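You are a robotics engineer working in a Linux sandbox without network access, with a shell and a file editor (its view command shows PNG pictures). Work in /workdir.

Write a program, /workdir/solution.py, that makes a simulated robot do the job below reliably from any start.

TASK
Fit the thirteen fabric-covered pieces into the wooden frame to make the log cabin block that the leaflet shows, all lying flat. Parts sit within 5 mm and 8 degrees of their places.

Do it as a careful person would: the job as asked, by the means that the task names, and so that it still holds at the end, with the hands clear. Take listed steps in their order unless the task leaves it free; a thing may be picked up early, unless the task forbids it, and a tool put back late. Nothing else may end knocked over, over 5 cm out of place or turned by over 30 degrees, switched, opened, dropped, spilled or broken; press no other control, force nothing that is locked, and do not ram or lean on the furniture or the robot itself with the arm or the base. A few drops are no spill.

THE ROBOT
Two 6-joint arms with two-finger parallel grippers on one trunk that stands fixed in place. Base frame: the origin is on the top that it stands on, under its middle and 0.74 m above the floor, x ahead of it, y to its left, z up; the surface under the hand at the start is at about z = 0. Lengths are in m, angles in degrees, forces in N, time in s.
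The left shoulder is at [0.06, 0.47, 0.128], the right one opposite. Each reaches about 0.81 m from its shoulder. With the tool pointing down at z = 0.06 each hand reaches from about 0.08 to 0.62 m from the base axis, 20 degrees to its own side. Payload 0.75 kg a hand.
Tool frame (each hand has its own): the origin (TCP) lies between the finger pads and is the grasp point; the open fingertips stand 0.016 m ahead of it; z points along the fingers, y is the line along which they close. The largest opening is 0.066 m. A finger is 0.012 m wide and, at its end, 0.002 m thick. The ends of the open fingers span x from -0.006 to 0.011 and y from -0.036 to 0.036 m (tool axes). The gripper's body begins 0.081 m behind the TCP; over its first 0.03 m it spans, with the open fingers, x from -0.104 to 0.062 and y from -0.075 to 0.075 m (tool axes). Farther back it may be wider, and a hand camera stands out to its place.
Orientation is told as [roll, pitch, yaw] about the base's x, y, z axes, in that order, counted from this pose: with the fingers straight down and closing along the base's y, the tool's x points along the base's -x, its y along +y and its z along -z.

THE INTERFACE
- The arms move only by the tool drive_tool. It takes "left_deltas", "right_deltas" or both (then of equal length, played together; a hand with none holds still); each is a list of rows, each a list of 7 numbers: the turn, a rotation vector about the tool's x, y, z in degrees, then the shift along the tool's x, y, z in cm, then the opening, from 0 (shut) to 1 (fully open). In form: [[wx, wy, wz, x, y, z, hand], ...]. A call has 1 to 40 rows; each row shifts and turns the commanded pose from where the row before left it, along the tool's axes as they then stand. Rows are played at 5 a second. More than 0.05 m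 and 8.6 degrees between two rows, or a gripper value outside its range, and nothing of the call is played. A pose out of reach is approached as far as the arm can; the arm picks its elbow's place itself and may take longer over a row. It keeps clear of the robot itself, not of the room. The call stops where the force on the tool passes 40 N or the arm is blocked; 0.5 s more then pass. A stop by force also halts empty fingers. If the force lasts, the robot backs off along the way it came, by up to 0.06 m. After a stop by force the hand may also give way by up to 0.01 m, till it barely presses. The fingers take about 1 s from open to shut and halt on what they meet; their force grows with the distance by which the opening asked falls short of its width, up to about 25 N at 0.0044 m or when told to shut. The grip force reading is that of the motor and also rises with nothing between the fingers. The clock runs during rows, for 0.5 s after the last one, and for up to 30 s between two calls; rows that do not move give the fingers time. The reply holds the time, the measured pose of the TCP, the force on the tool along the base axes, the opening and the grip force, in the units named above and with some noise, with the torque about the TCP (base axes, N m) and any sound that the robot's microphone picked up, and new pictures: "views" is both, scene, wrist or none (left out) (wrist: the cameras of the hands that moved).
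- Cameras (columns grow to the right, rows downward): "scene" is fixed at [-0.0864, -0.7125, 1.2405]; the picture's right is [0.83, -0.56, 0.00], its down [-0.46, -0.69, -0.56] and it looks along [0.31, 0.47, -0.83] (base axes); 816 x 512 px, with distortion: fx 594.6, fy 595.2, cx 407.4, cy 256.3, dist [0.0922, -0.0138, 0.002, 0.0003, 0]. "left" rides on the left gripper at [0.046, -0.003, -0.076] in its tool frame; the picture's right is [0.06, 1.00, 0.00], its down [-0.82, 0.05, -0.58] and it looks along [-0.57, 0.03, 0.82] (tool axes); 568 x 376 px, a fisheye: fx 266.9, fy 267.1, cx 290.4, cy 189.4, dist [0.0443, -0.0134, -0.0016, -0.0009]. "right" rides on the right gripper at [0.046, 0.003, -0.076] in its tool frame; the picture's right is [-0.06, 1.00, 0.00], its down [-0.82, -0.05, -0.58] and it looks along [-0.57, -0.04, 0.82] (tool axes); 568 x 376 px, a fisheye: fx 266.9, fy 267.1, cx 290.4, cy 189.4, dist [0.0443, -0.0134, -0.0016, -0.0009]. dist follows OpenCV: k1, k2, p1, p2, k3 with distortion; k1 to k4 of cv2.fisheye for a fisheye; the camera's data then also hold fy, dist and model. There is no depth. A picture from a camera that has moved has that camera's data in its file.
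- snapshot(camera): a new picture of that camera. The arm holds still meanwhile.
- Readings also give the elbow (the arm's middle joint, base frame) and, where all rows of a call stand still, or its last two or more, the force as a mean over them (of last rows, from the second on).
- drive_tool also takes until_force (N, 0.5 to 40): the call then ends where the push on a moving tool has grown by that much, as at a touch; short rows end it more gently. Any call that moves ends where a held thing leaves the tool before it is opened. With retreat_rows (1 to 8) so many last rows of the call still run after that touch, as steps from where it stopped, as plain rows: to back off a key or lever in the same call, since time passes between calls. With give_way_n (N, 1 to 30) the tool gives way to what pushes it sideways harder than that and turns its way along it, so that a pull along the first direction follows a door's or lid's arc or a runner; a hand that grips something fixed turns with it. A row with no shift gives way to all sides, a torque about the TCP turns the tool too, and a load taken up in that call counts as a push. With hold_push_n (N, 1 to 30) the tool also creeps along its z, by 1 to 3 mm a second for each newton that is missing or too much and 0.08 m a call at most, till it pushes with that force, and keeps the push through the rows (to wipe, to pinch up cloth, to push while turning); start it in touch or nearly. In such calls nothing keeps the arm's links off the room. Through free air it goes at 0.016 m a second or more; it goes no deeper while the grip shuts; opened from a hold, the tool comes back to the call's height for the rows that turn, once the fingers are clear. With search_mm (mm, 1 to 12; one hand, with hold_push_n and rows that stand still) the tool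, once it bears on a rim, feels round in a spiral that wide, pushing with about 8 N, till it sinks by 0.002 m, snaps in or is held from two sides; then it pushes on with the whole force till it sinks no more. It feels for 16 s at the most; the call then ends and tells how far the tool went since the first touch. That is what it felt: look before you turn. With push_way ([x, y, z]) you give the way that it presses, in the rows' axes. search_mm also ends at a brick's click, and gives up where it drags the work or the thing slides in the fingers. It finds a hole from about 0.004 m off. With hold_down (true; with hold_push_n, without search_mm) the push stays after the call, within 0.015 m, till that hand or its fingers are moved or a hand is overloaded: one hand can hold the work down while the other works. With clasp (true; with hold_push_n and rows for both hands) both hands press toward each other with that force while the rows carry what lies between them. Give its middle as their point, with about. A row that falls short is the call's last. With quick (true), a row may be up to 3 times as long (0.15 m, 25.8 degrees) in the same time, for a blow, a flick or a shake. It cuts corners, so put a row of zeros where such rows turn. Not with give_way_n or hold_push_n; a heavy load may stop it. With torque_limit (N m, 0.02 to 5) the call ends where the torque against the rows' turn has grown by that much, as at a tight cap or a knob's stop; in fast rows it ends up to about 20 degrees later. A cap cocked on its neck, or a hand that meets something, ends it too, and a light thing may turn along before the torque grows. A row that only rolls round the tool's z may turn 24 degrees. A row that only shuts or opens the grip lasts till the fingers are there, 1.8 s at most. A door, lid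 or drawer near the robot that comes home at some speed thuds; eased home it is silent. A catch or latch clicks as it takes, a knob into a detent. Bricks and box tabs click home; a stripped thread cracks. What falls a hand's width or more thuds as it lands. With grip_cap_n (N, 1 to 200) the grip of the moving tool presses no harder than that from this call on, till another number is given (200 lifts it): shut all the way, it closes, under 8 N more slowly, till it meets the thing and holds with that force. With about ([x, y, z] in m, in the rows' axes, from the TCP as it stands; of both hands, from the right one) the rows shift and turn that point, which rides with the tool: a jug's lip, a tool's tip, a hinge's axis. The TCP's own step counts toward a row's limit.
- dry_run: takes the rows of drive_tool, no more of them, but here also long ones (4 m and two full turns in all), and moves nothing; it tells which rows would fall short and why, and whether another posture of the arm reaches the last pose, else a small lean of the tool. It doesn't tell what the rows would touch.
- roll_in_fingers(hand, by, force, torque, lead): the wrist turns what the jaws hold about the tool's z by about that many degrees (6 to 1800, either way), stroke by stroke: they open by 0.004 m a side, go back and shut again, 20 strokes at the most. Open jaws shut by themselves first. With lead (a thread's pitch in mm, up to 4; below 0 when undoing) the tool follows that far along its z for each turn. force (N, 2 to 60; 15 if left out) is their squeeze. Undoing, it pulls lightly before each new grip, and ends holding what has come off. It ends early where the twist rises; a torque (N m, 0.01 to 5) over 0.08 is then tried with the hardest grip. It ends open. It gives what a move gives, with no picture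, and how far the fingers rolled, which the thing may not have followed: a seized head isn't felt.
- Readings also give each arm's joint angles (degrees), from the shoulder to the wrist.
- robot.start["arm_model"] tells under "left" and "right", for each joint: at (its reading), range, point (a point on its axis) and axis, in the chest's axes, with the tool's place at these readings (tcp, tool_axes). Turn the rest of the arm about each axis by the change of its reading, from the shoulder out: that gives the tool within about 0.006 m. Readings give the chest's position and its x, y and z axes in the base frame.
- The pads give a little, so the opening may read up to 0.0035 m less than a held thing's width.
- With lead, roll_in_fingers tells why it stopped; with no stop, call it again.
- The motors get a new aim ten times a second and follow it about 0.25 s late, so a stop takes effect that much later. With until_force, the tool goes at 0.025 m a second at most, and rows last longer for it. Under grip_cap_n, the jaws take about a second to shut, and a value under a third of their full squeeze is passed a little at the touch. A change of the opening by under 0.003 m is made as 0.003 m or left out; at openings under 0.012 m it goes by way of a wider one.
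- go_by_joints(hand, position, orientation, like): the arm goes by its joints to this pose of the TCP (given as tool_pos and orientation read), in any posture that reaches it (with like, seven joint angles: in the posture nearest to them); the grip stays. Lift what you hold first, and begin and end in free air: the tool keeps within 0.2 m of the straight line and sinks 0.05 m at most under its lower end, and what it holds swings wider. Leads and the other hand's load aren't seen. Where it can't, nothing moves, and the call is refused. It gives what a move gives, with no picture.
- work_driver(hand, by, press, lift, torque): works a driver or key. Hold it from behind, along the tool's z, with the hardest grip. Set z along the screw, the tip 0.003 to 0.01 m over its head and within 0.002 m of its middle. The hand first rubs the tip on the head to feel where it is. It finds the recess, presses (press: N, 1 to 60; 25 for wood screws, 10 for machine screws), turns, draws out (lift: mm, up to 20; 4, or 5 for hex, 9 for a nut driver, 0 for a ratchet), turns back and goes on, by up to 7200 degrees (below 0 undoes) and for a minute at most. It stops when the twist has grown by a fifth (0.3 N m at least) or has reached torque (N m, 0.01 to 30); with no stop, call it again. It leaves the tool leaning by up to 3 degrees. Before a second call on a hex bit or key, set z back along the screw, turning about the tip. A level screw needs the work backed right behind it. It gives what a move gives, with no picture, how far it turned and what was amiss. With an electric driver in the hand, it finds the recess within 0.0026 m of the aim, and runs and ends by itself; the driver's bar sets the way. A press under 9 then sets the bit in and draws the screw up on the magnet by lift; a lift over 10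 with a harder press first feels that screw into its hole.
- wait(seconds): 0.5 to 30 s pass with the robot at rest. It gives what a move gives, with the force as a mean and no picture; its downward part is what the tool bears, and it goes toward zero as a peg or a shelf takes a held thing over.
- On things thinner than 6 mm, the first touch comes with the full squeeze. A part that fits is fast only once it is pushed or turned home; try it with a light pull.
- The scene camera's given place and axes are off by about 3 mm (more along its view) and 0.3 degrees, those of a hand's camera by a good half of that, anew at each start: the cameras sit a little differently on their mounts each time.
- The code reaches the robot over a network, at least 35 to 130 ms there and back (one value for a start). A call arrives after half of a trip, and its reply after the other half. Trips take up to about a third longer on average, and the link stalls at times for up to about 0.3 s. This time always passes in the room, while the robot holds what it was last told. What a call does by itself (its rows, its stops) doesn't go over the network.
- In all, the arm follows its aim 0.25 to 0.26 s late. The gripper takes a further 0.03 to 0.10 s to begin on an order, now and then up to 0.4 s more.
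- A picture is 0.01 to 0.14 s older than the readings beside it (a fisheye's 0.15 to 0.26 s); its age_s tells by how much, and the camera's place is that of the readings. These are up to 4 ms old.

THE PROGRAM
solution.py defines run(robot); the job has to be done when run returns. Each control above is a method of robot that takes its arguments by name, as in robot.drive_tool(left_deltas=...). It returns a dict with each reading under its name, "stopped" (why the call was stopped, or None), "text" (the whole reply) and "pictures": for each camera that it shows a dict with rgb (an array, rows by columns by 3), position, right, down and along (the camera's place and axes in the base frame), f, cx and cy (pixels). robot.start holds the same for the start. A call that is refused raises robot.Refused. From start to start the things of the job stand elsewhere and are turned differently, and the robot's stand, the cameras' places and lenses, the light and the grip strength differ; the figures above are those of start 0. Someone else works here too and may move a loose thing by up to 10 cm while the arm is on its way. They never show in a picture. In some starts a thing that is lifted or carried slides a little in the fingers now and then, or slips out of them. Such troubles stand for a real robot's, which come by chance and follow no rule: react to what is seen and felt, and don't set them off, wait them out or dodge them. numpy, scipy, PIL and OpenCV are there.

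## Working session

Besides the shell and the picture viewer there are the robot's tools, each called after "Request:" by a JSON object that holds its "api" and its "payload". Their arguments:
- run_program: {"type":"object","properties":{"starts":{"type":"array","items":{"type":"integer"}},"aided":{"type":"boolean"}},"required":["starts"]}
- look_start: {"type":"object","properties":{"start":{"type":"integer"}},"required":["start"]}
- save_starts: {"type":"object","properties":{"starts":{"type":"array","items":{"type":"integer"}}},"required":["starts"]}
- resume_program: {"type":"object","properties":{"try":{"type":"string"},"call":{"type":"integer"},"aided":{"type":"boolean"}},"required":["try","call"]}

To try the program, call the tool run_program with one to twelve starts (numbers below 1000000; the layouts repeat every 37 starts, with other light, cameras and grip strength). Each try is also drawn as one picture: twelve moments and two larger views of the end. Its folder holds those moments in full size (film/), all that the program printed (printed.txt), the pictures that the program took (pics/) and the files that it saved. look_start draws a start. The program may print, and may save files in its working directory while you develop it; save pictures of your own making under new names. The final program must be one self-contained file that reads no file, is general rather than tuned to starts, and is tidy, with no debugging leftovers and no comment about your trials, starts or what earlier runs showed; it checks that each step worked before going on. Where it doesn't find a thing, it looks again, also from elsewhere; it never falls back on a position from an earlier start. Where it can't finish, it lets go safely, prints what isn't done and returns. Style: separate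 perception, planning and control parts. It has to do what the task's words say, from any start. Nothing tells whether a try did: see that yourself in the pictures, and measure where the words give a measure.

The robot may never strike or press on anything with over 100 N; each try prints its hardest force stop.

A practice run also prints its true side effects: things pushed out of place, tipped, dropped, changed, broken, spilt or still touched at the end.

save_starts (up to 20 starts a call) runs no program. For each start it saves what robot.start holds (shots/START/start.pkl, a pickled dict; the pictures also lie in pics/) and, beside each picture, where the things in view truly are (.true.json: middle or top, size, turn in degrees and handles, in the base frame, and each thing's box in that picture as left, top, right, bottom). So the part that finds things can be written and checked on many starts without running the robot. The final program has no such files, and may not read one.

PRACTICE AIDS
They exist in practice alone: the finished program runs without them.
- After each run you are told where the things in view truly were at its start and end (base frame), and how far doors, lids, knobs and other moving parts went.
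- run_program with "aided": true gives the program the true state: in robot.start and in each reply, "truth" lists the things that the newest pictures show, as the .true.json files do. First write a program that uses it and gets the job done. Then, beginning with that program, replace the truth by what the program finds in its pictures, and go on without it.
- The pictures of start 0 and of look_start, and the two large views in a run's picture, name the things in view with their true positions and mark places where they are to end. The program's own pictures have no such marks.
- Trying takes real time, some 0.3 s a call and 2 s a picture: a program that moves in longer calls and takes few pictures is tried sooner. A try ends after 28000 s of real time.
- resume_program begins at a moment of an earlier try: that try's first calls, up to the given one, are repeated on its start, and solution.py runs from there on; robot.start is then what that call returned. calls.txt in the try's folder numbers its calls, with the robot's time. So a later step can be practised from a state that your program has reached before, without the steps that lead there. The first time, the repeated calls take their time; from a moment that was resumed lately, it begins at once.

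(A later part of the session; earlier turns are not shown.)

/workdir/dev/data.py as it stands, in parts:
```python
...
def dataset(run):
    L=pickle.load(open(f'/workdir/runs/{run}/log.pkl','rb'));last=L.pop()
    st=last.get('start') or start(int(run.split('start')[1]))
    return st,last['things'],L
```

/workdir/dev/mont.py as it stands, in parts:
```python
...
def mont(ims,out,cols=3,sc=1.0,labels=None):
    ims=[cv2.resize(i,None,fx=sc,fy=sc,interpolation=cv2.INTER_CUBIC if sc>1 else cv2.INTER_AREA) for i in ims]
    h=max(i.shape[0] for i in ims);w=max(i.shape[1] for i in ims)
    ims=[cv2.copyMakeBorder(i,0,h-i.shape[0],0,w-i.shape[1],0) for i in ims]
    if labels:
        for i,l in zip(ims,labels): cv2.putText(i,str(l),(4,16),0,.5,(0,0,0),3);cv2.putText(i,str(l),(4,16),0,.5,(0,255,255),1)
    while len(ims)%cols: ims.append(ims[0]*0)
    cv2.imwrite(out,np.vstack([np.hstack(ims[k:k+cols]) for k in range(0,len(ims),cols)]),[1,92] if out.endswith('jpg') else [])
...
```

```bash
cd /workdir; ls; ls dev; cat dev/cam.py dev/grid.py dev/kin.py dev/explib.py dev/data.py dev/common.py
```

```text
dev
pics
runs
shots
solution.py
start0
v
__pycache__
an1.py
an2.py
an3.py
an4.py
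an5.py
an6.py
cam.py
common.py
data.py
dims.py
dims2.py
e1.py
explib.py
grid.py
kin.py
mont.py
import numpy as np,cv2,json
from scipy.spatial.transform import Rotation as Rot
class Cam:
    def __init__(s,d,img=None):
        s.p=np.array(d['position'],float);R=np.column_stack([d['right'],d['down'],d['along']])
        s.R=Rot.from_matrix(R).as_matrix()
        s.f=np.array([d['f'],d.get('fy',d['f'])]);s.c=np.array([d['cx'],d['cy']]);s.k=np.array(d['dist']);s.fish=d['model']=='fisheye'
        s.img=d['rgb'] if img is None else img
    def moved(s,x):
        import copy;c=copy.copy(s);c.p=s.p+x[:3];c.R=Rot.from_rotvec(x[3:]).as_matrix()@s.R;return c
    def project(s,P):
        Q=(np.asarray(P)-s.p)@s.R;k=s.k
        if s.fish:
            r=np.hypot(Q[...,0],Q[...,1])+1e-12;t=np.arctan2(r,Q[...,2]);t=np.minimum(t,1.5);t2=t*t
            return Q[...,:2]*(t*(1+t2*(k[0]+t2*(k[1]+t2*(k[2]+t2*k[3]))))/r)[...,None]*s.f+s.c
        x=Q[...,0]/Q[...,2];y=Q[...,1]/Q[...,2];r2=x*x+y*y;g=1+r2*(k[0]+r2*(k[1]+r2*k[4]))
        return np.stack([x*g+2*k[2]*x*y+k[3]*(r2+2*x*x),y*g+k[2]*(r2+2*y*y)+2*k[3]*x*y],-1)*s.f+s.c
    def rays(s,uv):
        m=(np.asarray(uv,float)-s.c)/s.f;k=s.k
        if s.fish:
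            d=np.linalg.norm(m,axis=-1)+1e-12;t=d.copy()
            for _ in range(8): t2=t*t;t=d/(1+t2*(k[0]+t2*(k[1]+t2*(k[2]+t2*k[3]))))
            v=np.concatenate([m*(np.sin(t)/d)[...,None],np.cos(t)[...,None]],-1)
        else:
            u=cv2.undistortPoints(m.reshape(-1,1,2),np.eye(3),k).reshape(m.shape)
            v=np.concatenate([u,np.ones(m.shape[:-1]+(1,))],-1);v/=np.linalg.norm(v,axis=-1,keepdims=True)
        return v@s.R.T
    def hit(s,uv,z=0):
        v=s.rays(uv);return s.p+v*((z-s.p[2])/v[...,2])[...,None]
    def ortho(s,x0,x1,y0,y1,z=0,res=.001):
        X,Y=np.meshgrid(np.arange(x1,x0,-res),np.arange(y1,y0,-res),indexing='ij')
        uv=s.project(np.stack([X,Y,X*0+z],-1)).astype(np.float32)
        return cv2.remap(s.img,uv[...,0],uv[...,1],cv2.INTER_LINEAR)
def load(f):
    return Cam(json.load(open(f[:-4]+'.json')),cv2.imread(f)[:,:,::-1].copy())
from cam import *
PITCH=.0254
def ridge_points(img):
    f=img.astype(np.float32)+4
    sm=cv2.medianBlur(img,7).astype(np.float32)+4
    mat=(sm[...,1]>1.12*sm[...,0])&(sm[...,1]>1.04*sm[...,2])&(sm[...,1]>40)
    mat=cv2.erode(mat.astype(np.uint8),np.ones((5,5),np.uint8))>0
    g=cv2.GaussianBlur(np.log(f[...,0]+f[...,1]),(0,0),1.2)
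    gx=cv2.Sobel(g,5,1,0,ksize=3)/8;gy=cv2.Sobel(g,5,0,1,ksize=3)/8
    xx=cv2.Sobel(g,5,2,0,ksize=3)/4;yy=cv2.Sobel(g,5,0,2,ksize=3)/4;xy=cv2.Sobel(g,5,1,1,ksize=3)/4
    root=np.hypot((xx-yy)/2,xy);low=(xx+yy)/2-root;high=low+2*root
    a=.5*np.arctan2(-2*xy,yy-xx);nx,ny=np.cos(a),np.sin(a)
    t=-(gx*nx+gy*ny)/np.minimum(low,-1e-6)
    ok=mat&(low<-.004)&(np.abs(high)<-.4*low)&(np.abs(t*nx)<=.5)&(np.abs(t*ny)<=.5)
    ok[:4]=ok[-4:]=False;ok[:,:4]=ok[:,-4:]=False
    v,u=np.nonzero(ok)
    # direction from neighbours
    w=(ok*(-low)).astype(np.float32)
    c=cv2.GaussianBlur(w*np.cos(2*a),(0,0),2);s=cv2.GaussianBlur(w*np.sin(2*a),(0,0),2)
    b=.5*np.arctan2(s,c)[ok]
    return np.c_[u+(t*nx)[ok],v+(t*ny)[ok]],np.c_[-np.sin(b),np.cos(b)],-low[ok]
def grid_pose(cam,verbose=False,pitch=PITCH):
    uv,d,w=ridge_points(cam.img)
    if len(uv)<100: return None
    from scipy.spatial import cKDTree
    tr=cKDTree(uv);d1,j1=tr.query(uv+6*d);d2,j2=tr.query(uv-6*d)
    k=(d1<1.2)&(d2<1.2)&(np.abs((d[j1]*d).sum(1))>.95)&(np.abs((d[j2]*d).sum(1))>.95)
    d=(uv[j1]-uv[j2])[k]/12;uv=uv[k];w=w[k]
    a=cam.rays(uv);b=cam.rays(uv+d*.5)
    k=a[:,2]<-.45;a,b,uv,w=a[k],b[k],uv[k],w[k]
    if len(a)<100: return None
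    n=np.cross(a,b);n/=np.linalg.norm(n,axis=1,keepdims=True)
    R=np.eye(3)
    for sc in [.12,.08,.05,.035,.025,.02,.02]:
        m=n@R.T;fam=(np.abs(m[:,1])<np.abs(m[:,0])).astype(int)  # 0: runs along x
        e=np.eye(3)[fam];r=(m*e).sum(1);J=np.cross(m,e);ww=1/(1+(r/sc)**2)**2
        x=-np.linalg.solve((J*ww[:,None]).T@J+np.eye(3)*.05,(J*ww[:,None]).T@r);R=Rot.from_rotvec(x).as_matrix()@R
    k=np.abs(r)<.12;a=a[k]@R.T;fam=fam[k];uv=uv[k];ax=1-fam
    idx=np.arange(len(a))
    best=None
    st=max(1,len(a)//300);R00=R.copy()
    for dx,dy,dz in np.radians(list(__import__('itertools').product(np.arange(-1.6,1.7,.8),np.arange(-1.6,1.7,.8),[0]))):
      if 1:
        D=Rot.from_rotvec([dx,dy,dz]).as_matrix();v=a[::st]@D.T
        s=(v[:,:2]/-v[:,2:])[np.arange(len(v)),ax[::st]]
        hs=cam.p[2]+np.arange(-.02,.02,.002)
        ph=np.exp(2j*np.pi/pitch*hs[:,None]*s[None]);z=np.stack([ph[:,ax[::st]==i].sum(1) for i in (0,1)],1)
        sc=np.abs(z).sum(1);j=sc.argmax()
        if best is None or sc[j]>best[0]: best=(sc[j],hs[j],-np.angle(z[j])/2/np.pi*pitch,D)
    _,h,off,D=best;R=D@R;a=a@D.T   # off: camera xy modulo pitch
    p=np.r_[off,h]
    for sc in [3,2,1.2,.8,.6,.5,.5,.5]:
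        t=-p[2]/a[:,2];q=(p+a*t[:,None])[idx,ax];line=np.round(q/pitch)*pitch
        # plane normal
        N=np.zeros((len(a),3));N[idx,ax]=p[2];N[:,2]=line-p[ax];ln=np.linalg.norm(N,axis=1);N/=ln[:,None]
        r=(N*a).sum(1)*cam.f[0]
        J=np.c_[N/t[:,None],np.cross(a,N)]*cam.f[0]
        ww=1/(1+(r/sc)**2)**2
        H=(J*ww[:,None]).T@J;x=-np.linalg.solve(H+np.eye(6)*1e-3,(J*ww[:,None]).T@r)
        p=p+x[:3];D=Rot.from_rotvec(x[3:]).as_matrix();a=a@D.T;R=D@R
    inl=np.abs(r)<.8
    return dict(p=p,rot=Rot.from_matrix(R).as_rotvec(),n=int(inl.sum()),frac=inl.mean(),rms=np.sqrt(np.mean(r[inl]**2)),d0=np.degrees(Rot.from_matrix(R@R00.T).as_rotvec()),H=H,uv=uv,inl=inl)
if __name__=='__main__':
    import sys,time
    np.set_printoptions(suppress=True,linewidth=200)
    for f in sys.argv[1:]:
        c=load(f);t=time.time();g=grid_pose(c)
        if g is None: print(f,None);continue
        e=g['p']-c.p;e[:2]=e[:2]%PITCH
        print(f[-22:],np.round(c.p*1000),'d',np.round(e*1000,1),'rot',np.round(np.degrees(g['rot']),2),g['n'],'%.2f %.2f'%(g['frac'],g['rms']),'sd',np.round(np.sqrt(np.diag(np.linalg.inv(g['H'])))*np.r_[[1000]*3,[57]*3],2),'%.2fs'%(time.time()-t))
import numpy as np
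from scipy.spatial.transform import Rotation as Rot
J=[0,1,3,4,5,6]
class Kin:
    def __init__(s,start,side):
        m=start['arm_model'][side];c=np.array(start['chest position'])
        s.q0=np.radians(np.array(m['at'])[J]);s.pt=np.array(m['point'])[J]+c;s.ax=np.array(m['axis'])[J];s.ax/=np.linalg.norm(s.ax,axis=1,keepdims=True)
        s.tcp=np.array(m['tcp'])+c;s.T=Rot.from_matrix(np.array(m['tool_axes']).T).as_matrix();s.lim=np.radians(np.array(m['range'])[J])
    def fk(s,q):
        R=np.eye(3);t=np.zeros(3);P=[];A=[]
        for i in range(6):
            p=R@s.pt[i]+t;a=R@s.ax[i];P.append(p);A.append(a)
            D=Rot.from_rotvec(a*(q[i]-s.q0[i])).as_matrix();R=D@R;t=D@(t-p)+p
        p=R@s.tcp+t;P=np.array(P);A=np.array(A)
        return p,R@s.T,np.vstack([np.cross(A,p-P).T,A.T]),P
    def ik(s,p,R,q):
        q=q.copy()
        for _ in range(30):
            a,B,Jm,_=s.fk(q);e=np.r_[p-a,Rot.from_matrix(R@B.T).as_rotvec()]
            if np.abs(e).max()<1e-7:break
            q+=np.clip(np.linalg.solve(Jm.T@Jm+1e-7*np.eye(6),Jm.T@e),-.4,.4)
        return q
import numpy as np, pickle, time, os
from scipy.spatial.transform import Rotation as Rot
R0=np.diag([-1.,1,-1])
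def rpy2R(o): return Rot.from_euler('xyz',o,degrees=True).as_matrix()@R0
def R2rpy(R): return Rot.from_matrix(R@R0).as_euler('xyz',degrees=True)
LOG=[]
class Arm:
    def __init__(s,robot,side):
        s.robot=robot;s.side=side;s.read(robot.start);s.cp=s.p.copy();s.cR=s.R.copy();s.g=1.0
    def read(s,r):
        s.r=r
        if s.side+'_tool_pos' in r:
            s.p=np.array(r[s.side+'_tool_pos']);s.R=rpy2R(r[s.side+'_orientation']);s.q=np.array(r[s.side+'_joint angles'])
    def log(s,tag,r):
        LOG.append(dict(tag=tag,side=s.side,cp=s.cp.copy(),cR=s.cR.copy(),r=r))
    def go(s,p,o=None,g=None,step=.03,astep=8,hold=0,tag='',**kw):
        p=np.array(p,float);R=s.cR if o is None else rpy2R(o)
        if g is not None: s.g=g
        w=Rot.from_matrix(s.cR.T@R).as_rotvec()
        n=max(1,int(np.ceil(max(np.linalg.norm(p-s.cp)/step,np.degrees(np.linalg.norm(w))/astep))))
        rows=[];Rk=s.cR.copy()
        for k in range(n):
            rows.append([*np.degrees(w/n),*(Rk.T@(p-s.cp)/n*100),s.g]);Rk=Rk@Rot.from_rotvec(w/n).as_matrix()
        rows+=[[0,0,0,0,0,0,s.g]]*hold
        rows=[[float(x) for x in r] for r in rows]
        t=time.time()
        for k in range(0,len(rows),40):
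            r=s.robot.drive_tool(**{s.side+'_deltas':rows[k:k+40]},**kw)
        s.cp=p;s.cR=R;s.read(r);s.log(tag,r)
        print(s.side[0],tag,'t=%.1f'%r['clock'],'cmd',np.round(p*1000,1),'err',np.round((s.p-p)*1000,1),'ang',np.round(np.degrees(Rot.from_matrix(s.R@R.T).as_rotvec()),1),'F',r[s.side+'_force'],'gap',r[s.side+'_finger_gap'],r['stopped'] or '','%.1fs'%(time.time()-t))
        return r
    def snap(s,cam=None,tag='snap'):
        r=s.robot.snapshot(camera=cam or s.side);s.read(r);s.log(tag,r);return r
def save(): pickle.dump(LOG,open('log.pkl','wb'))
def rows_through(cp,cR,poses,g):
    rows=[]
    for p,R in poses:
        rows.append([float(x) for x in [*np.degrees(Rot.from_matrix(cR.T@R).as_rotvec()),*(cR.T@(p-cp)*100),g]]);cp,cR=p,R
    return rows
def goq(A,K,qs,tag='',**kw):
    poses=[K.fk(q)[:2] for q in qs]
    r=A.robot.drive_tool(**{A.side+'_deltas':rows_through(A.cp,A.cR,poses,A.g)},**kw)
    A.cp,A.cR=poses[-1];A.read(r);A.log(tag,r);return r
import pickle,glob,os,numpy as np
from common import start
RUNS=['007_start2','007_start7']+['008_start%d'%s for s in (0,40,41,6,46,57,25,30,35,73)]
def dataset(run):
    L=pickle.load(open(f'/workdir/runs/{run}/log.pkl','rb'));last=L.pop()
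    st=last.get('start') or start(int(run.split('start')[1]))
    return st,last['things'],L
import pickle,cv2,numpy as np,json
def truth(s):
    T={}
    for c in ['scene','left','right']:
        for t in json.load(open(f'/workdir/shots/{s}/pics/000_{c}.true.json'))['things']:
            T[(t['name'],tuple(t.get('centre',t.get('top',[0]))))]=t
    return list(T.values())
def start(s): return pickle.load(open(f'/workdir/shots/{s}/start.pkl','rb'))
```

```bash
cd /workdir; cat dev/an6.py; cat solution.py; cat dev/mont.py; ls runs; ls start0 start0/pics
```

```text
from data import *
from scipy.optimize import minimize
np.set_printoptions(suppress=True,linewidth=200,precision=2)
G=pickle.load(open('/workdir/v/G.pkl','rb'))
def skew(v): return np.array([[0,-v[2],v[1]],[v[2],0,-v[0]],[-v[1],v[0],0]])
for run,side,E in G:
    prev=None
    for e in E:
        if prev is not None: e['y'][:2]+=np.round((prev[:2]-e['y'][:2])/25.4)*25.4
        prev=e['y']
Z=np.zeros((3,3));I=np.eye(3)
def feats(e):
    R=e['R'];Jm=e['J'];q=e['qq']
    return dict(off=Jm,world=np.vstack([I,Z]),mountp=np.vstack([R,Z]),toolrot=np.vstack([Z,R]),sag=(Jm*e['tau'])[:,[1,2,3,4]],play=Jm*e['s'],
      gain=Jm*(q-[.8,0,1.8,0,1.2,0]),harm=np.hstack([Jm*np.sin(q),Jm*np.cos(q)]),baserot=np.vstack([-skew(e['p']-[.06,.47*np.sign(e['side']=='left' or -1),0])*17.45,I]))
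names=list(feats(G[0][2][0]));size={k:v.shape[1] for k,v in feats(G[0][2][0]).items()}
X=[(np.vstack([np.hstack(list(feats(e).values())) for e in E]),np.concatenate([e['y'] for e in E])) for _,_,E in G]
def prior(h):
    sd=np.concatenate([np.exp(h[:6]),np.exp(h[[6,6,7]]),*[np.full(size[k],np.exp(h[8+i])) for i,k in enumerate(names[2:])]]);return sd
def nll(h):
    sd=prior(h);t=0
    for A,y in X:
        C=(A*sd**2)@A.T+np.diag(np.tile(np.exp(2*h[[-4,-4,-3,-2,-2,-1]]),len(y)//6));Lc=np.linalg.cholesky(C)
        t+=.5*(np.linalg.solve(Lc,y)**2).sum()+np.log(np.diag(Lc)).sum()
    return t
h=np.log([1,1,1,2,2,2,5,1,1.5,.5,.2,.1,.2,.2,.1,.4,.4,.06,.06]);r=minimize(nll,h,method='L-BFGS-B',bounds=[(-5,3)]*len(h));h=r.x
print(r.fun,'off',np.exp(h[:6]),'world',np.exp(h[6:8]),dict(zip(names[2:],np.exp(h[8:-4]).round(2))),'noise',np.exp(h[-4:]))
sd=prior(h);W=[]
for (A,y),(run,side,E) in zip(X,G):
    C=(A*sd**2)@A.T+np.diag(np.tile(np.exp(2*h[[-4,-4,-3,-2,-2,-1]]),len(y)//6));w=sd**2*(A.T@np.linalg.solve(C,y));W.append(w)
    print(run[4:],side[0],w[:9],w[9:15],'play',w[19:25])
print(np.mean(W,0)[15:19],np.mean(W,0)[19:25])
import sys; sys.path.insert(0,'/workdir/dev')
from explib import *
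from kin import *
def plan_rows(A,K,p,R,step=.04):
    # straight line, roll of the last joint chosen inside its range
    q0=K.ik(A.cp,A.cR,np.radians(A.q[J]));q1=K.ik(p,R,seed(A.side,p,R))
    n=int(max(np.linalg.norm(p-A.cp)/step,np.degrees(np.abs(q1-q0)[[0,5]].sum())/7.5,np.degrees(Rot.from_matrix(R@A.cR.T).magnitude())/7))+1
    out=[]
    for k in range(1,n+1):
        f=k/n;out.append((A.cp+(p-A.cp)*f,K.fk(q0+(q1-q0)*f)[1]))
    out[-1]=(p,R)
    return out
def seed(side,p,R):
    s=1 if side=='left' else -1
    j1=np.arctan2(.47-s*p[1],p[0]-.06);yaw=np.arctan2(-R[1,0],-R[0,0])
    return np.array([j1,.2,1.4,0,1.5,(j1+s*yaw+np.pi)%(2*np.pi)-np.pi])
def run(robot):
    A={s:Arm(robot,s) for s in('left','right')};K={s:Kin(robot.start,s) for s in A};rng=np.random.default_rng(0)
    T={}
    def note(r):
        for t in r.get('truth',[]):
            if 'centre' in t: T[(t['name'],tuple(t['centre']))]=t
    note(robot.start)
    def move(goals,tag,views=None,hold=2):
        rows={}
        for s,(p,R) in goals.items():
            rows[s]=rows_through(A[s].cp,A[s].cR,plan_rows(A[s],K[s],np.array(p),R),1)
        n=max(len(r) for r in rows.values())+hold
        for s in rows: rows[s]+=[[0,0,0,0,0,0,1]]*(n-len(rows[s]))
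        if len(goals)==1 and n<=40:
            d=robot.dry_run(**{s+'_deltas':r for s,r in rows.items()})
            if 'short' in d['text']: print('skip',d['text'][:150]);return False
        for k in range(0,n,40):
            r=robot.drive_tool(**{s+'_deltas':r[k:k+40] for s,r in rows.items()},**({'views':views} if views and k+40>=n else {}))
        note(r)
        for s,(p,R) in goals.items():
            A[s].read(r);A[s].cp=np.array(p);A[s].cR=R
            if r['stopped'] or 'short' in r['text']: print(r['text']);A[s].cp=A[s].p.copy();A[s].cR=A[s].R.copy()
            A[s].log(tag,r)
        return True
    try:
        for x,y,pitch in [(.31,.16,0),(.15,.21,12),(.33,.43,0)]:
            move({'left':([x,y,.26],rpy2R([0,pitch,0])),'right':([x,-y,.26],rpy2R([0,pitch,0]))},'survey','both' if y>.2 else 'wrist')
        fr=[t for t in T.values() if 'frame' in t['name']][0]['centre']
        for s,sg in(('left',1),('right',-1)):
            ps=[t for t in T.values() if 'fabric' in t['name'] and t['centre'][1]*sg>0]
            ps.sort(key=lambda t:np.arctan2(t['centre'][1]*sg-.47,t['centre'][0]-.06))
            for t in ps:
                c=np.array(t['centre']);best=None
                for yaw in t['yaw']+(np.array([0,180]) if t['size'][0]>.03 else np.array([0,90,180,270])):
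                    R=rpy2R([0,0,yaw]);p=c+R[:,0]*max(0,t['size'][0]/2-.025);p[2]=.1
                    q=K[s].ik(p,R,seed(s,p,R));bump=p-R[:,0]*.12
                    if np.linalg.norm(K[s].fk(q)[0]-p)>.002 or abs(q[5])>2.9 or q[2]<.4: continue
                    if bump[0]>fr[0]+.19 and abs(bump[1]-fr[1])<.29 or np.hypot(*bump[:2])<.1: continue
                    cost=abs(q[5]-np.radians(A[s].q[6]))
                    if best is None or cost<best[0]: best=(cost,p,R)
                if best is None: print('none',t['centre']);continue
                _,p,R=best
                if max(A[s].cp[0],p[0])>fr[0]+.06:
                    move({s:([min(A[s].cp[0],fr[0]+.05),A[s].cp[1],.13],A[s].cR)},'via',hold=0);move({s:([min(p[0],fr[0]+.05),p[1],.13],R)},'via',hold=0)
                move({s:(p,R)},('hover',t),'wrist')
            move({s:([.3,A[s].cp[1],.15],A[s].cR)},'via',hold=0)
            move({s:([.3,.43*sg,.2],rpy2R([0,0,0]))},'park',hold=0)
    finally:
        for e in LOG:
            e['r']=dict(e['r'])
        LOG.append(dict(tag='truth',side=None,things=list(T.values()),start=robot.start));save()
import sys,cv2,numpy as np
def mont(ims,out,cols=3,sc=1.0,labels=None):
    ims=[cv2.resize(i,None,fx=sc,fy=sc,interpolation=cv2.INTER_CUBIC if sc>1 else cv2.INTER_AREA) for i in ims]
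    h=max(i.shape[0] for i in ims);w=max(i.shape[1] for i in ims)
    ims=[cv2.copyMakeBorder(i,0,h-i.shape[0],0,w-i.shape[1],0) for i in ims]
    if labels:
        for i,l in zip(ims,labels): cv2.putText(i,str(l),(4,16),0,.5,(0,0,0),3);cv2.putText(i,str(l),(4,16),0,.5,(0,255,255),1)
    while len(ims)%cols: ims.append(ims[0]*0)
    cv2.imwrite(out,np.vstack([np.hstack(ims[k:k+cols]) for k in range(0,len(ims),cols)]),[1,92] if out.endswith('jpg') else [])
if __name__=='__main__':
    fs=sys.argv[3:]
    mont([cv2.imread(f) for f in fs],'/workdir/v/a.jpg',int(sys.argv[1]),float(sys.argv[2]),[f.split('/')[-1][:-4] for f in fs])
003_start6
004_start0
005_start1
006_start1
007_start2
007_start7
008_start0
008_start25
008_start30
008_start35
008_start40
008_start41
008_start46
008_start57
008_start6
008_start73
start0:
pics

start0/pics:
000_left.json
000_left.png
000_right.json
000_right.png
000_scene.json
000_scene.png
```

```bash
cd /workdir; sed -i "s/np.sign(e\['side'\]=='left' or -1)/(1 if e['side']=='left' else -1)/" dev/an6.py; cd dev; time python3 an6.py; cat an5.py
```

```text
-373.0533029965457 off [0.49 0.22 0.27 1.74 1.57 1.87] world [5.2  0.01] {'mountp': np.float64(1.44), 'toolrot': np.float64(0.11), 'sag': np.float64(0.02), 'play': np.float64(0.01), 'gain': np.float64(0.01), 'harm': np.float64(0.03), 'baserot': np.float64(0.21)} noise [0.49 0.6  0.18 0.05]
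start2 l [  0.03  -0.12  -0.01   0.59  -4.6    0.45 -16.61   3.39   0.  ] [ 1.19  0.79 -0.08  0.   -0.02 -0.  ] play [-0.    0.   -0.    0.   -0.   -0.01]
start2 r [-0.06 -0.17  0.13 -0.19 -0.4  -1.51  0.43  2.63 -0.  ] [ 1.47  2.47 -0.43  0.14 -0.06 -0.01] play [-0. -0.  0. -0.  0.  0.]
start7 l [ 0.41 -0.01 -0.   -1.42 -0.62 -1.66 -1.28  1.34  0.  ] [ 0.89  1.64 -0.5   0.03 -0.03  0.01] play [-0.  0. -0.  0. -0. -0.]
start7 r [  0.78   0.32  -0.18  -3.22  -2.76  -2.4   -7.5  -19.76   0.  ] [-0.18  2.28 -0.58  0.11 -0.02 -0.01] play [ 0. -0. -0.  0.  0. -0.]
start0 l [ 0.09  0.15 -0.08 -0.53 -0.67 -0.09 -1.8   0.2   0.  ] [ 1.14 -0.06 -2.23  0.08 -0.07  0.  ] play [ 0.  0. -0. -0. -0.  0.]
start0 r [-0.12  0.06  0.25  0.89 -0.42 -2.96  2.81 -1.15  0.  ] [-2.17  0.07 -0.02  0.05 -0.09 -0.01] play [ 0. -0. -0. -0.  0. -0.]
start40 l [ 0.56 -0.15 -0.25 -1.37  2.76  2.48  9.57  4.04 -0.  ] [-2.28  0.12  1.5  -0.08  0.1  -0.01] play [-0. -0.  0.  0.  0. -0.]
start40 r [-0.43 -0.08 -0.44  1.35 -1.72 -3.69 -8.62  2.95  0.  ] [-2.22  1.84 -0.24 -0.03 -0.02 -0.01] play [ 0.  0. -0. -0.  0. -0.]
start41 l [-0.67  0.11  0.14  2.95 -1.23 -0.42 -1.2   2.6   0.  ] [-0.32  1.8  -0.19 -0.03 -0.04  0.  ] play [ 0.  0. -0.  0. -0. -0.]
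start41 r [-0.44  0.28 -0.27  1.99 -0.88  0.07 -3.36 -1.3   0.  ] [-0.02 -2.95 -1.04 -0.01 -0.19  0.  ] play [-0. -0. -0. -0. -0.  0.]
start6 l [ 0.08 -0.47 -0.15 -0.16 -1.3   4.32 -6.74  2.33  0.  ] [-0.02  0.01 -0.73 -0.11 -0.07 -0.01] play [-0.  0. -0. -0.  0. -0.]
start6 r [ 0.01  0.21 -0.19 -0.36 -2.25 -0.76 -6.95  4.49 -0.  ] [-0.35  0.63  1.87 -0.11  0.08 -0.  ] play [ 0.  0. -0. -0.  0. -0.]
start46 l [-0.76 -0.04  0.39  3.13 -0.06 -0.34  3.56  3.91 -0.  ] [-1.88  2.15  0.16  0.06 -0.18  0.  ] play [-0. -0. -0. -0.  0.  0.]
start46 r [-0.73  0.01 -0.17  2.76 -0.65 -2.99 -1.02 -1.26 -0.  ] [-1.5   0.91  0.17  0.01 -0.07 -0.01] play [ 0.  0. -0. -0.  0. -0.]
start57 l [ 0.52 -0.    0.07 -1.72  1.12  1.51  5.31 -0.22  0.  ] [ 2.08  0.41 -0.42 -0.02 -0.08 -0.01] play [ 0.  0. -0. -0.  0.  0.]
start57 r [ 0.66  0.24 -0.04 -2.26 -0.76  1.06  0.02  2.81  0.  ] [ 2.75  0.08 -1.27  0.09 -0.09  0.  ] play [-0. -0. -0. -0. -0. -0.]
start25 l [ 0.54  0.05  0.16 -2.   -0.62  0.92  0.17  1.78 -0.  ] [-0.95  0.16 -0.23  0.14 -0.06 -0.  ] play [ 0.  0. -0.  0. -0. -0.]
start25 r [-0.59 -0.1   0.18  2.15 -0.91  1.78 -1.15  1.07  0.  ] [ 2.78  0.26 -2.88  0.01 -0.13  0.01] play [-0.  0.  0. -0. -0.  0.]
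start30 l [ 0.49  0.1  -0.32 -1.91 -0.92 -0.88 -3.54 -0.03 -0.  ] [ 0.41  0.75  0.52 -0.13 -0.03  0.  ] play [-0.  0. -0. -0. -0.  0.]
start30 r [-0.16 -0.13 -0.34  0.74  0.56 -2.04  1.92 -0.88  0.  ] [ 1.97 -0.6  -2.67 -0.11 -0.08 -0.01] play [-0.  0. -0. -0. -0.  0.]
start35 l [ 0.25  0.02 -0.39 -1.13  0.42 -0.2  -0.21  0.07 -0.  ] [-0.53  2.64  0.48 -0.02 -0.03  0.  ] play [-0.  0. -0. -0.  0. -0.]
start35 r [ 0.05  0.16  0.17  0.54  1.28 -0.02  6.67  1.16  0.  ] [-0.4   1.12 -0.21 -0.26  0.19  0.  ] play [-0. -0.  0.  0.  0.  0.]
start73 l [-0.28 -0.1   0.04  1.11  1.58 -1.51  7.17  0.83 -0.  ] [-0.43  1.95  0.25  0.01 -0.05  0.01] play [-0.  0. -0.  0.  0. -0.]
start73 r [-0.28 -0.16 -0.35  1.04 -0.29 -0.77 -2.47 -0.52  0.  ] [ 0.76 -0.34 -1.66  0.09 -0.01 -0.  ] play [-0.  0. -0. -0. -0. -0.]
[ 0. -0.  0.  0.] [-0.  0. -0. -0.  0. -0.]
from data import *; from kin import *
from scipy.optimize import least_squares
np.set_printoptions(suppress=True,linewidth=200,precision=2)
P=pickle.load(open('/workdir/v/poses.pkl','rb'));PITCH=.0254
def tau(K,q):
    p,R,Jm,P=K.fk(q);m=[(P[2]+P[1])/2,(P[2]+P[4])/2,P[4]+R[:,2]*.09-R[:,0]*.01];w=[8,9,8];first=[1,2,5]
    return np.array([sum(Jm[3:,j]@np.cross(c-P[j],[0,0,-ww]) for c,ww,f in zip(m,w,first) if j<=f) for j in range(6)])
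G=[]
for run,S in P.items():
    st,T,L=dataset(run);stand=np.array([t for t in T if 'frame' in t['name']][0]['centre'])
    for side in('left','right'):
        K=Kin(st,side);E=[e for e in S if e['side']==side]
        for e in E:
            q=K.ik(e['p'],e['R'],e['q']);p,R,Jm,_=K.fk(q)
            D=Rot.from_rotvec(e['rot']).as_matrix();d=e['gp']+D@(e['p']-e['cp'])-e['p']
            d[:2]=(d[:2]-[.0145,.008]+PITCH/2)%PITCH-PITCH/2
            s=np.zeros(6)
            for a,b in zip(e['hist'][:-1],e['hist'][1:]): s=np.clip(s+(b-a)/np.radians(.5),-1,1)
            e.update(y=np.r_[d*1000,np.degrees(e['rot'])],J=Jm*np.r_[[17.45]*3,[1]*3][:,None],tau=tau(K,q),s=s,qq=q)
        G.append((run,side,E))
pickle.dump(G,open('/workdir/v/G.pkl','wb'))
for run,side,E in G[:6]:
    print(run,side)
    for e in E: print('  ',np.degrees(e['qq']).round(),e['y'].round(1),np.linalg.solve(e['J'],e['y']).round(1))
real	0m2.124s
user	0m3.952s
sys	0m0.048s
```

View /workdir/start0/pics/000_scene.png

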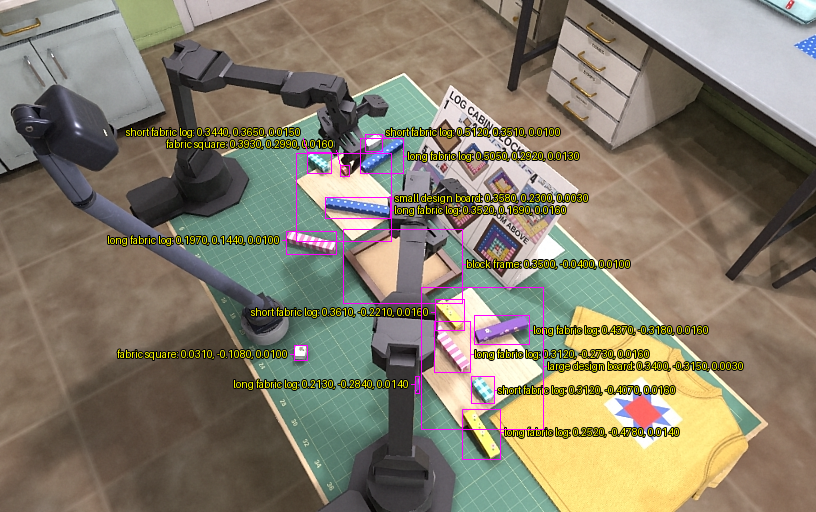

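View /workdir/start0/pics/000_left.png

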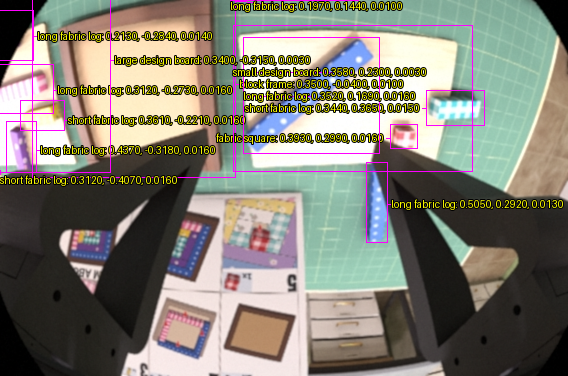

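```bash
cd /workdir/dev; cat > m1.py <<'E'
from data import *; from mont import *
import sys
ims=[];lab=[]
for run in sys.argv[1:]:
    st,T,L=dataset(run)
    for e in L:
        if e['tag'][0]=='hover':
            ims.append(e['r']['pictures'][e['side']]['rgb'][:300,84:484,::-1].copy());t=e['tag'][1];lab.append('%s %d %d'%(run[9:],t['size'][0]*1000,t['centre'][2]*1000))
print(t)
print([t for t in T if 'fabric' not in t['name']])
mont(ims[:24],'/workdir/v/a.jpg',6,.8,lab)
E
python3 m1.py 008_start40 008_start6; cat an4.py | head -30
```

```text
{'name': 'long fabric log', 'centre': [0.4, -0.201, 0.016], 'size': [0.125, 0.025, 0.02], 'yaw': 52.0, 'tilt': 0, 'foot_top_z': [0.006, 0.026]}
[{'name': 'block frame', 'centre': [0.28, 0.06, 0.01], 'size': [0.211, 0.211, 0.02], 'yaw': -90.0, 'tilt': 0, 'foot_top_z': [0.0, 0.02]}, {'name': 'log cabin leaflet', 'centre': [0.575, 0.033, 0.133], 'size': [0.42, 0.193, 0.265], 'yaw': -90.0, 'tilt': 0, 'foot_top_z': [0.0, 0.265]}, {'name': 'large design board', 'centre': [0.29, -0.215, 0.003], 'size': [0.26, 0.225, 0.006], 'yaw': -90.0, 'tilt': 0, 'foot_top_z': [0.0, 0.006]}, {'name': 'small design board', 'centre': [0.317, 0.33, 0.003], 'size': [0.26, 0.17, 0.006], 'yaw': -96.0, 'tilt': 0, 'foot_top_z': [0.0, 0.006]}, {'name': 'yellow t-shirt', 'centre': [0.471, -0.522, -0.001], 'corners': [[0.636, -0.688, -0.003], [0.586, -0.273, 0.003], [0.239, -0.359, 0.002], [0.239, -0.692, 0.002]], 'top_z': 0.007, 'own_corners': [[0.239, -0.359, 0.002], [0.239, -0.692, 0.002], [0.583, -0.704, -0.087], [0.586, -0.273, 0.003]], 'lies_open': 1.0, 'neck': [0.674, -0.525, 0.002]}]
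from data import *; from grid import *; from kin import *; from explib import rpy2R
np.set_printoptions(suppress=True,linewidth=200,precision=2)
out={}
for run in RUNS:
    st,T,L=dataset(run);S=[];hist={s:[np.radians(np.array(st[s+'_joint angles'])[J])] for s in('left','right')}
    for e in L:
        r=e['r'];s=e['side'];q=np.radians(np.array(r[s+'_joint angles'])[J]);hist[s].append(q)
        if s in r['pictures']:
            c=Cam(r['pictures'][s]);g=grid_pose(c)
            if g is None or g['frac']<.8: print(run,s,e['tag'][0],g and (g['n'],round(g['frac'],2),g['d0']));continue
            S.append(dict(side=s,q=q,hist=np.array(hist[s]),p=np.array(r[s+'_tool_pos']),R=rpy2R(r[s+'_orientation']),cp=c.p,cR=c.R,gp=g['p'],rot=g['rot'],H=g['H'],d0=g['d0'],n=g['n'],aim=(e['cp'],e['cR'])))
    out[run]=S
pickle.dump(out,open('/workdir/v/poses.pkl','wb'))
D=np.array([e['d0'] for S in out.values() for e in S]);print(len(D),D.mean(0),D.std(0),np.abs(D).max(0),np.percentile([e['n'] for S in out.values() for e in S],[0,5,50]))
```

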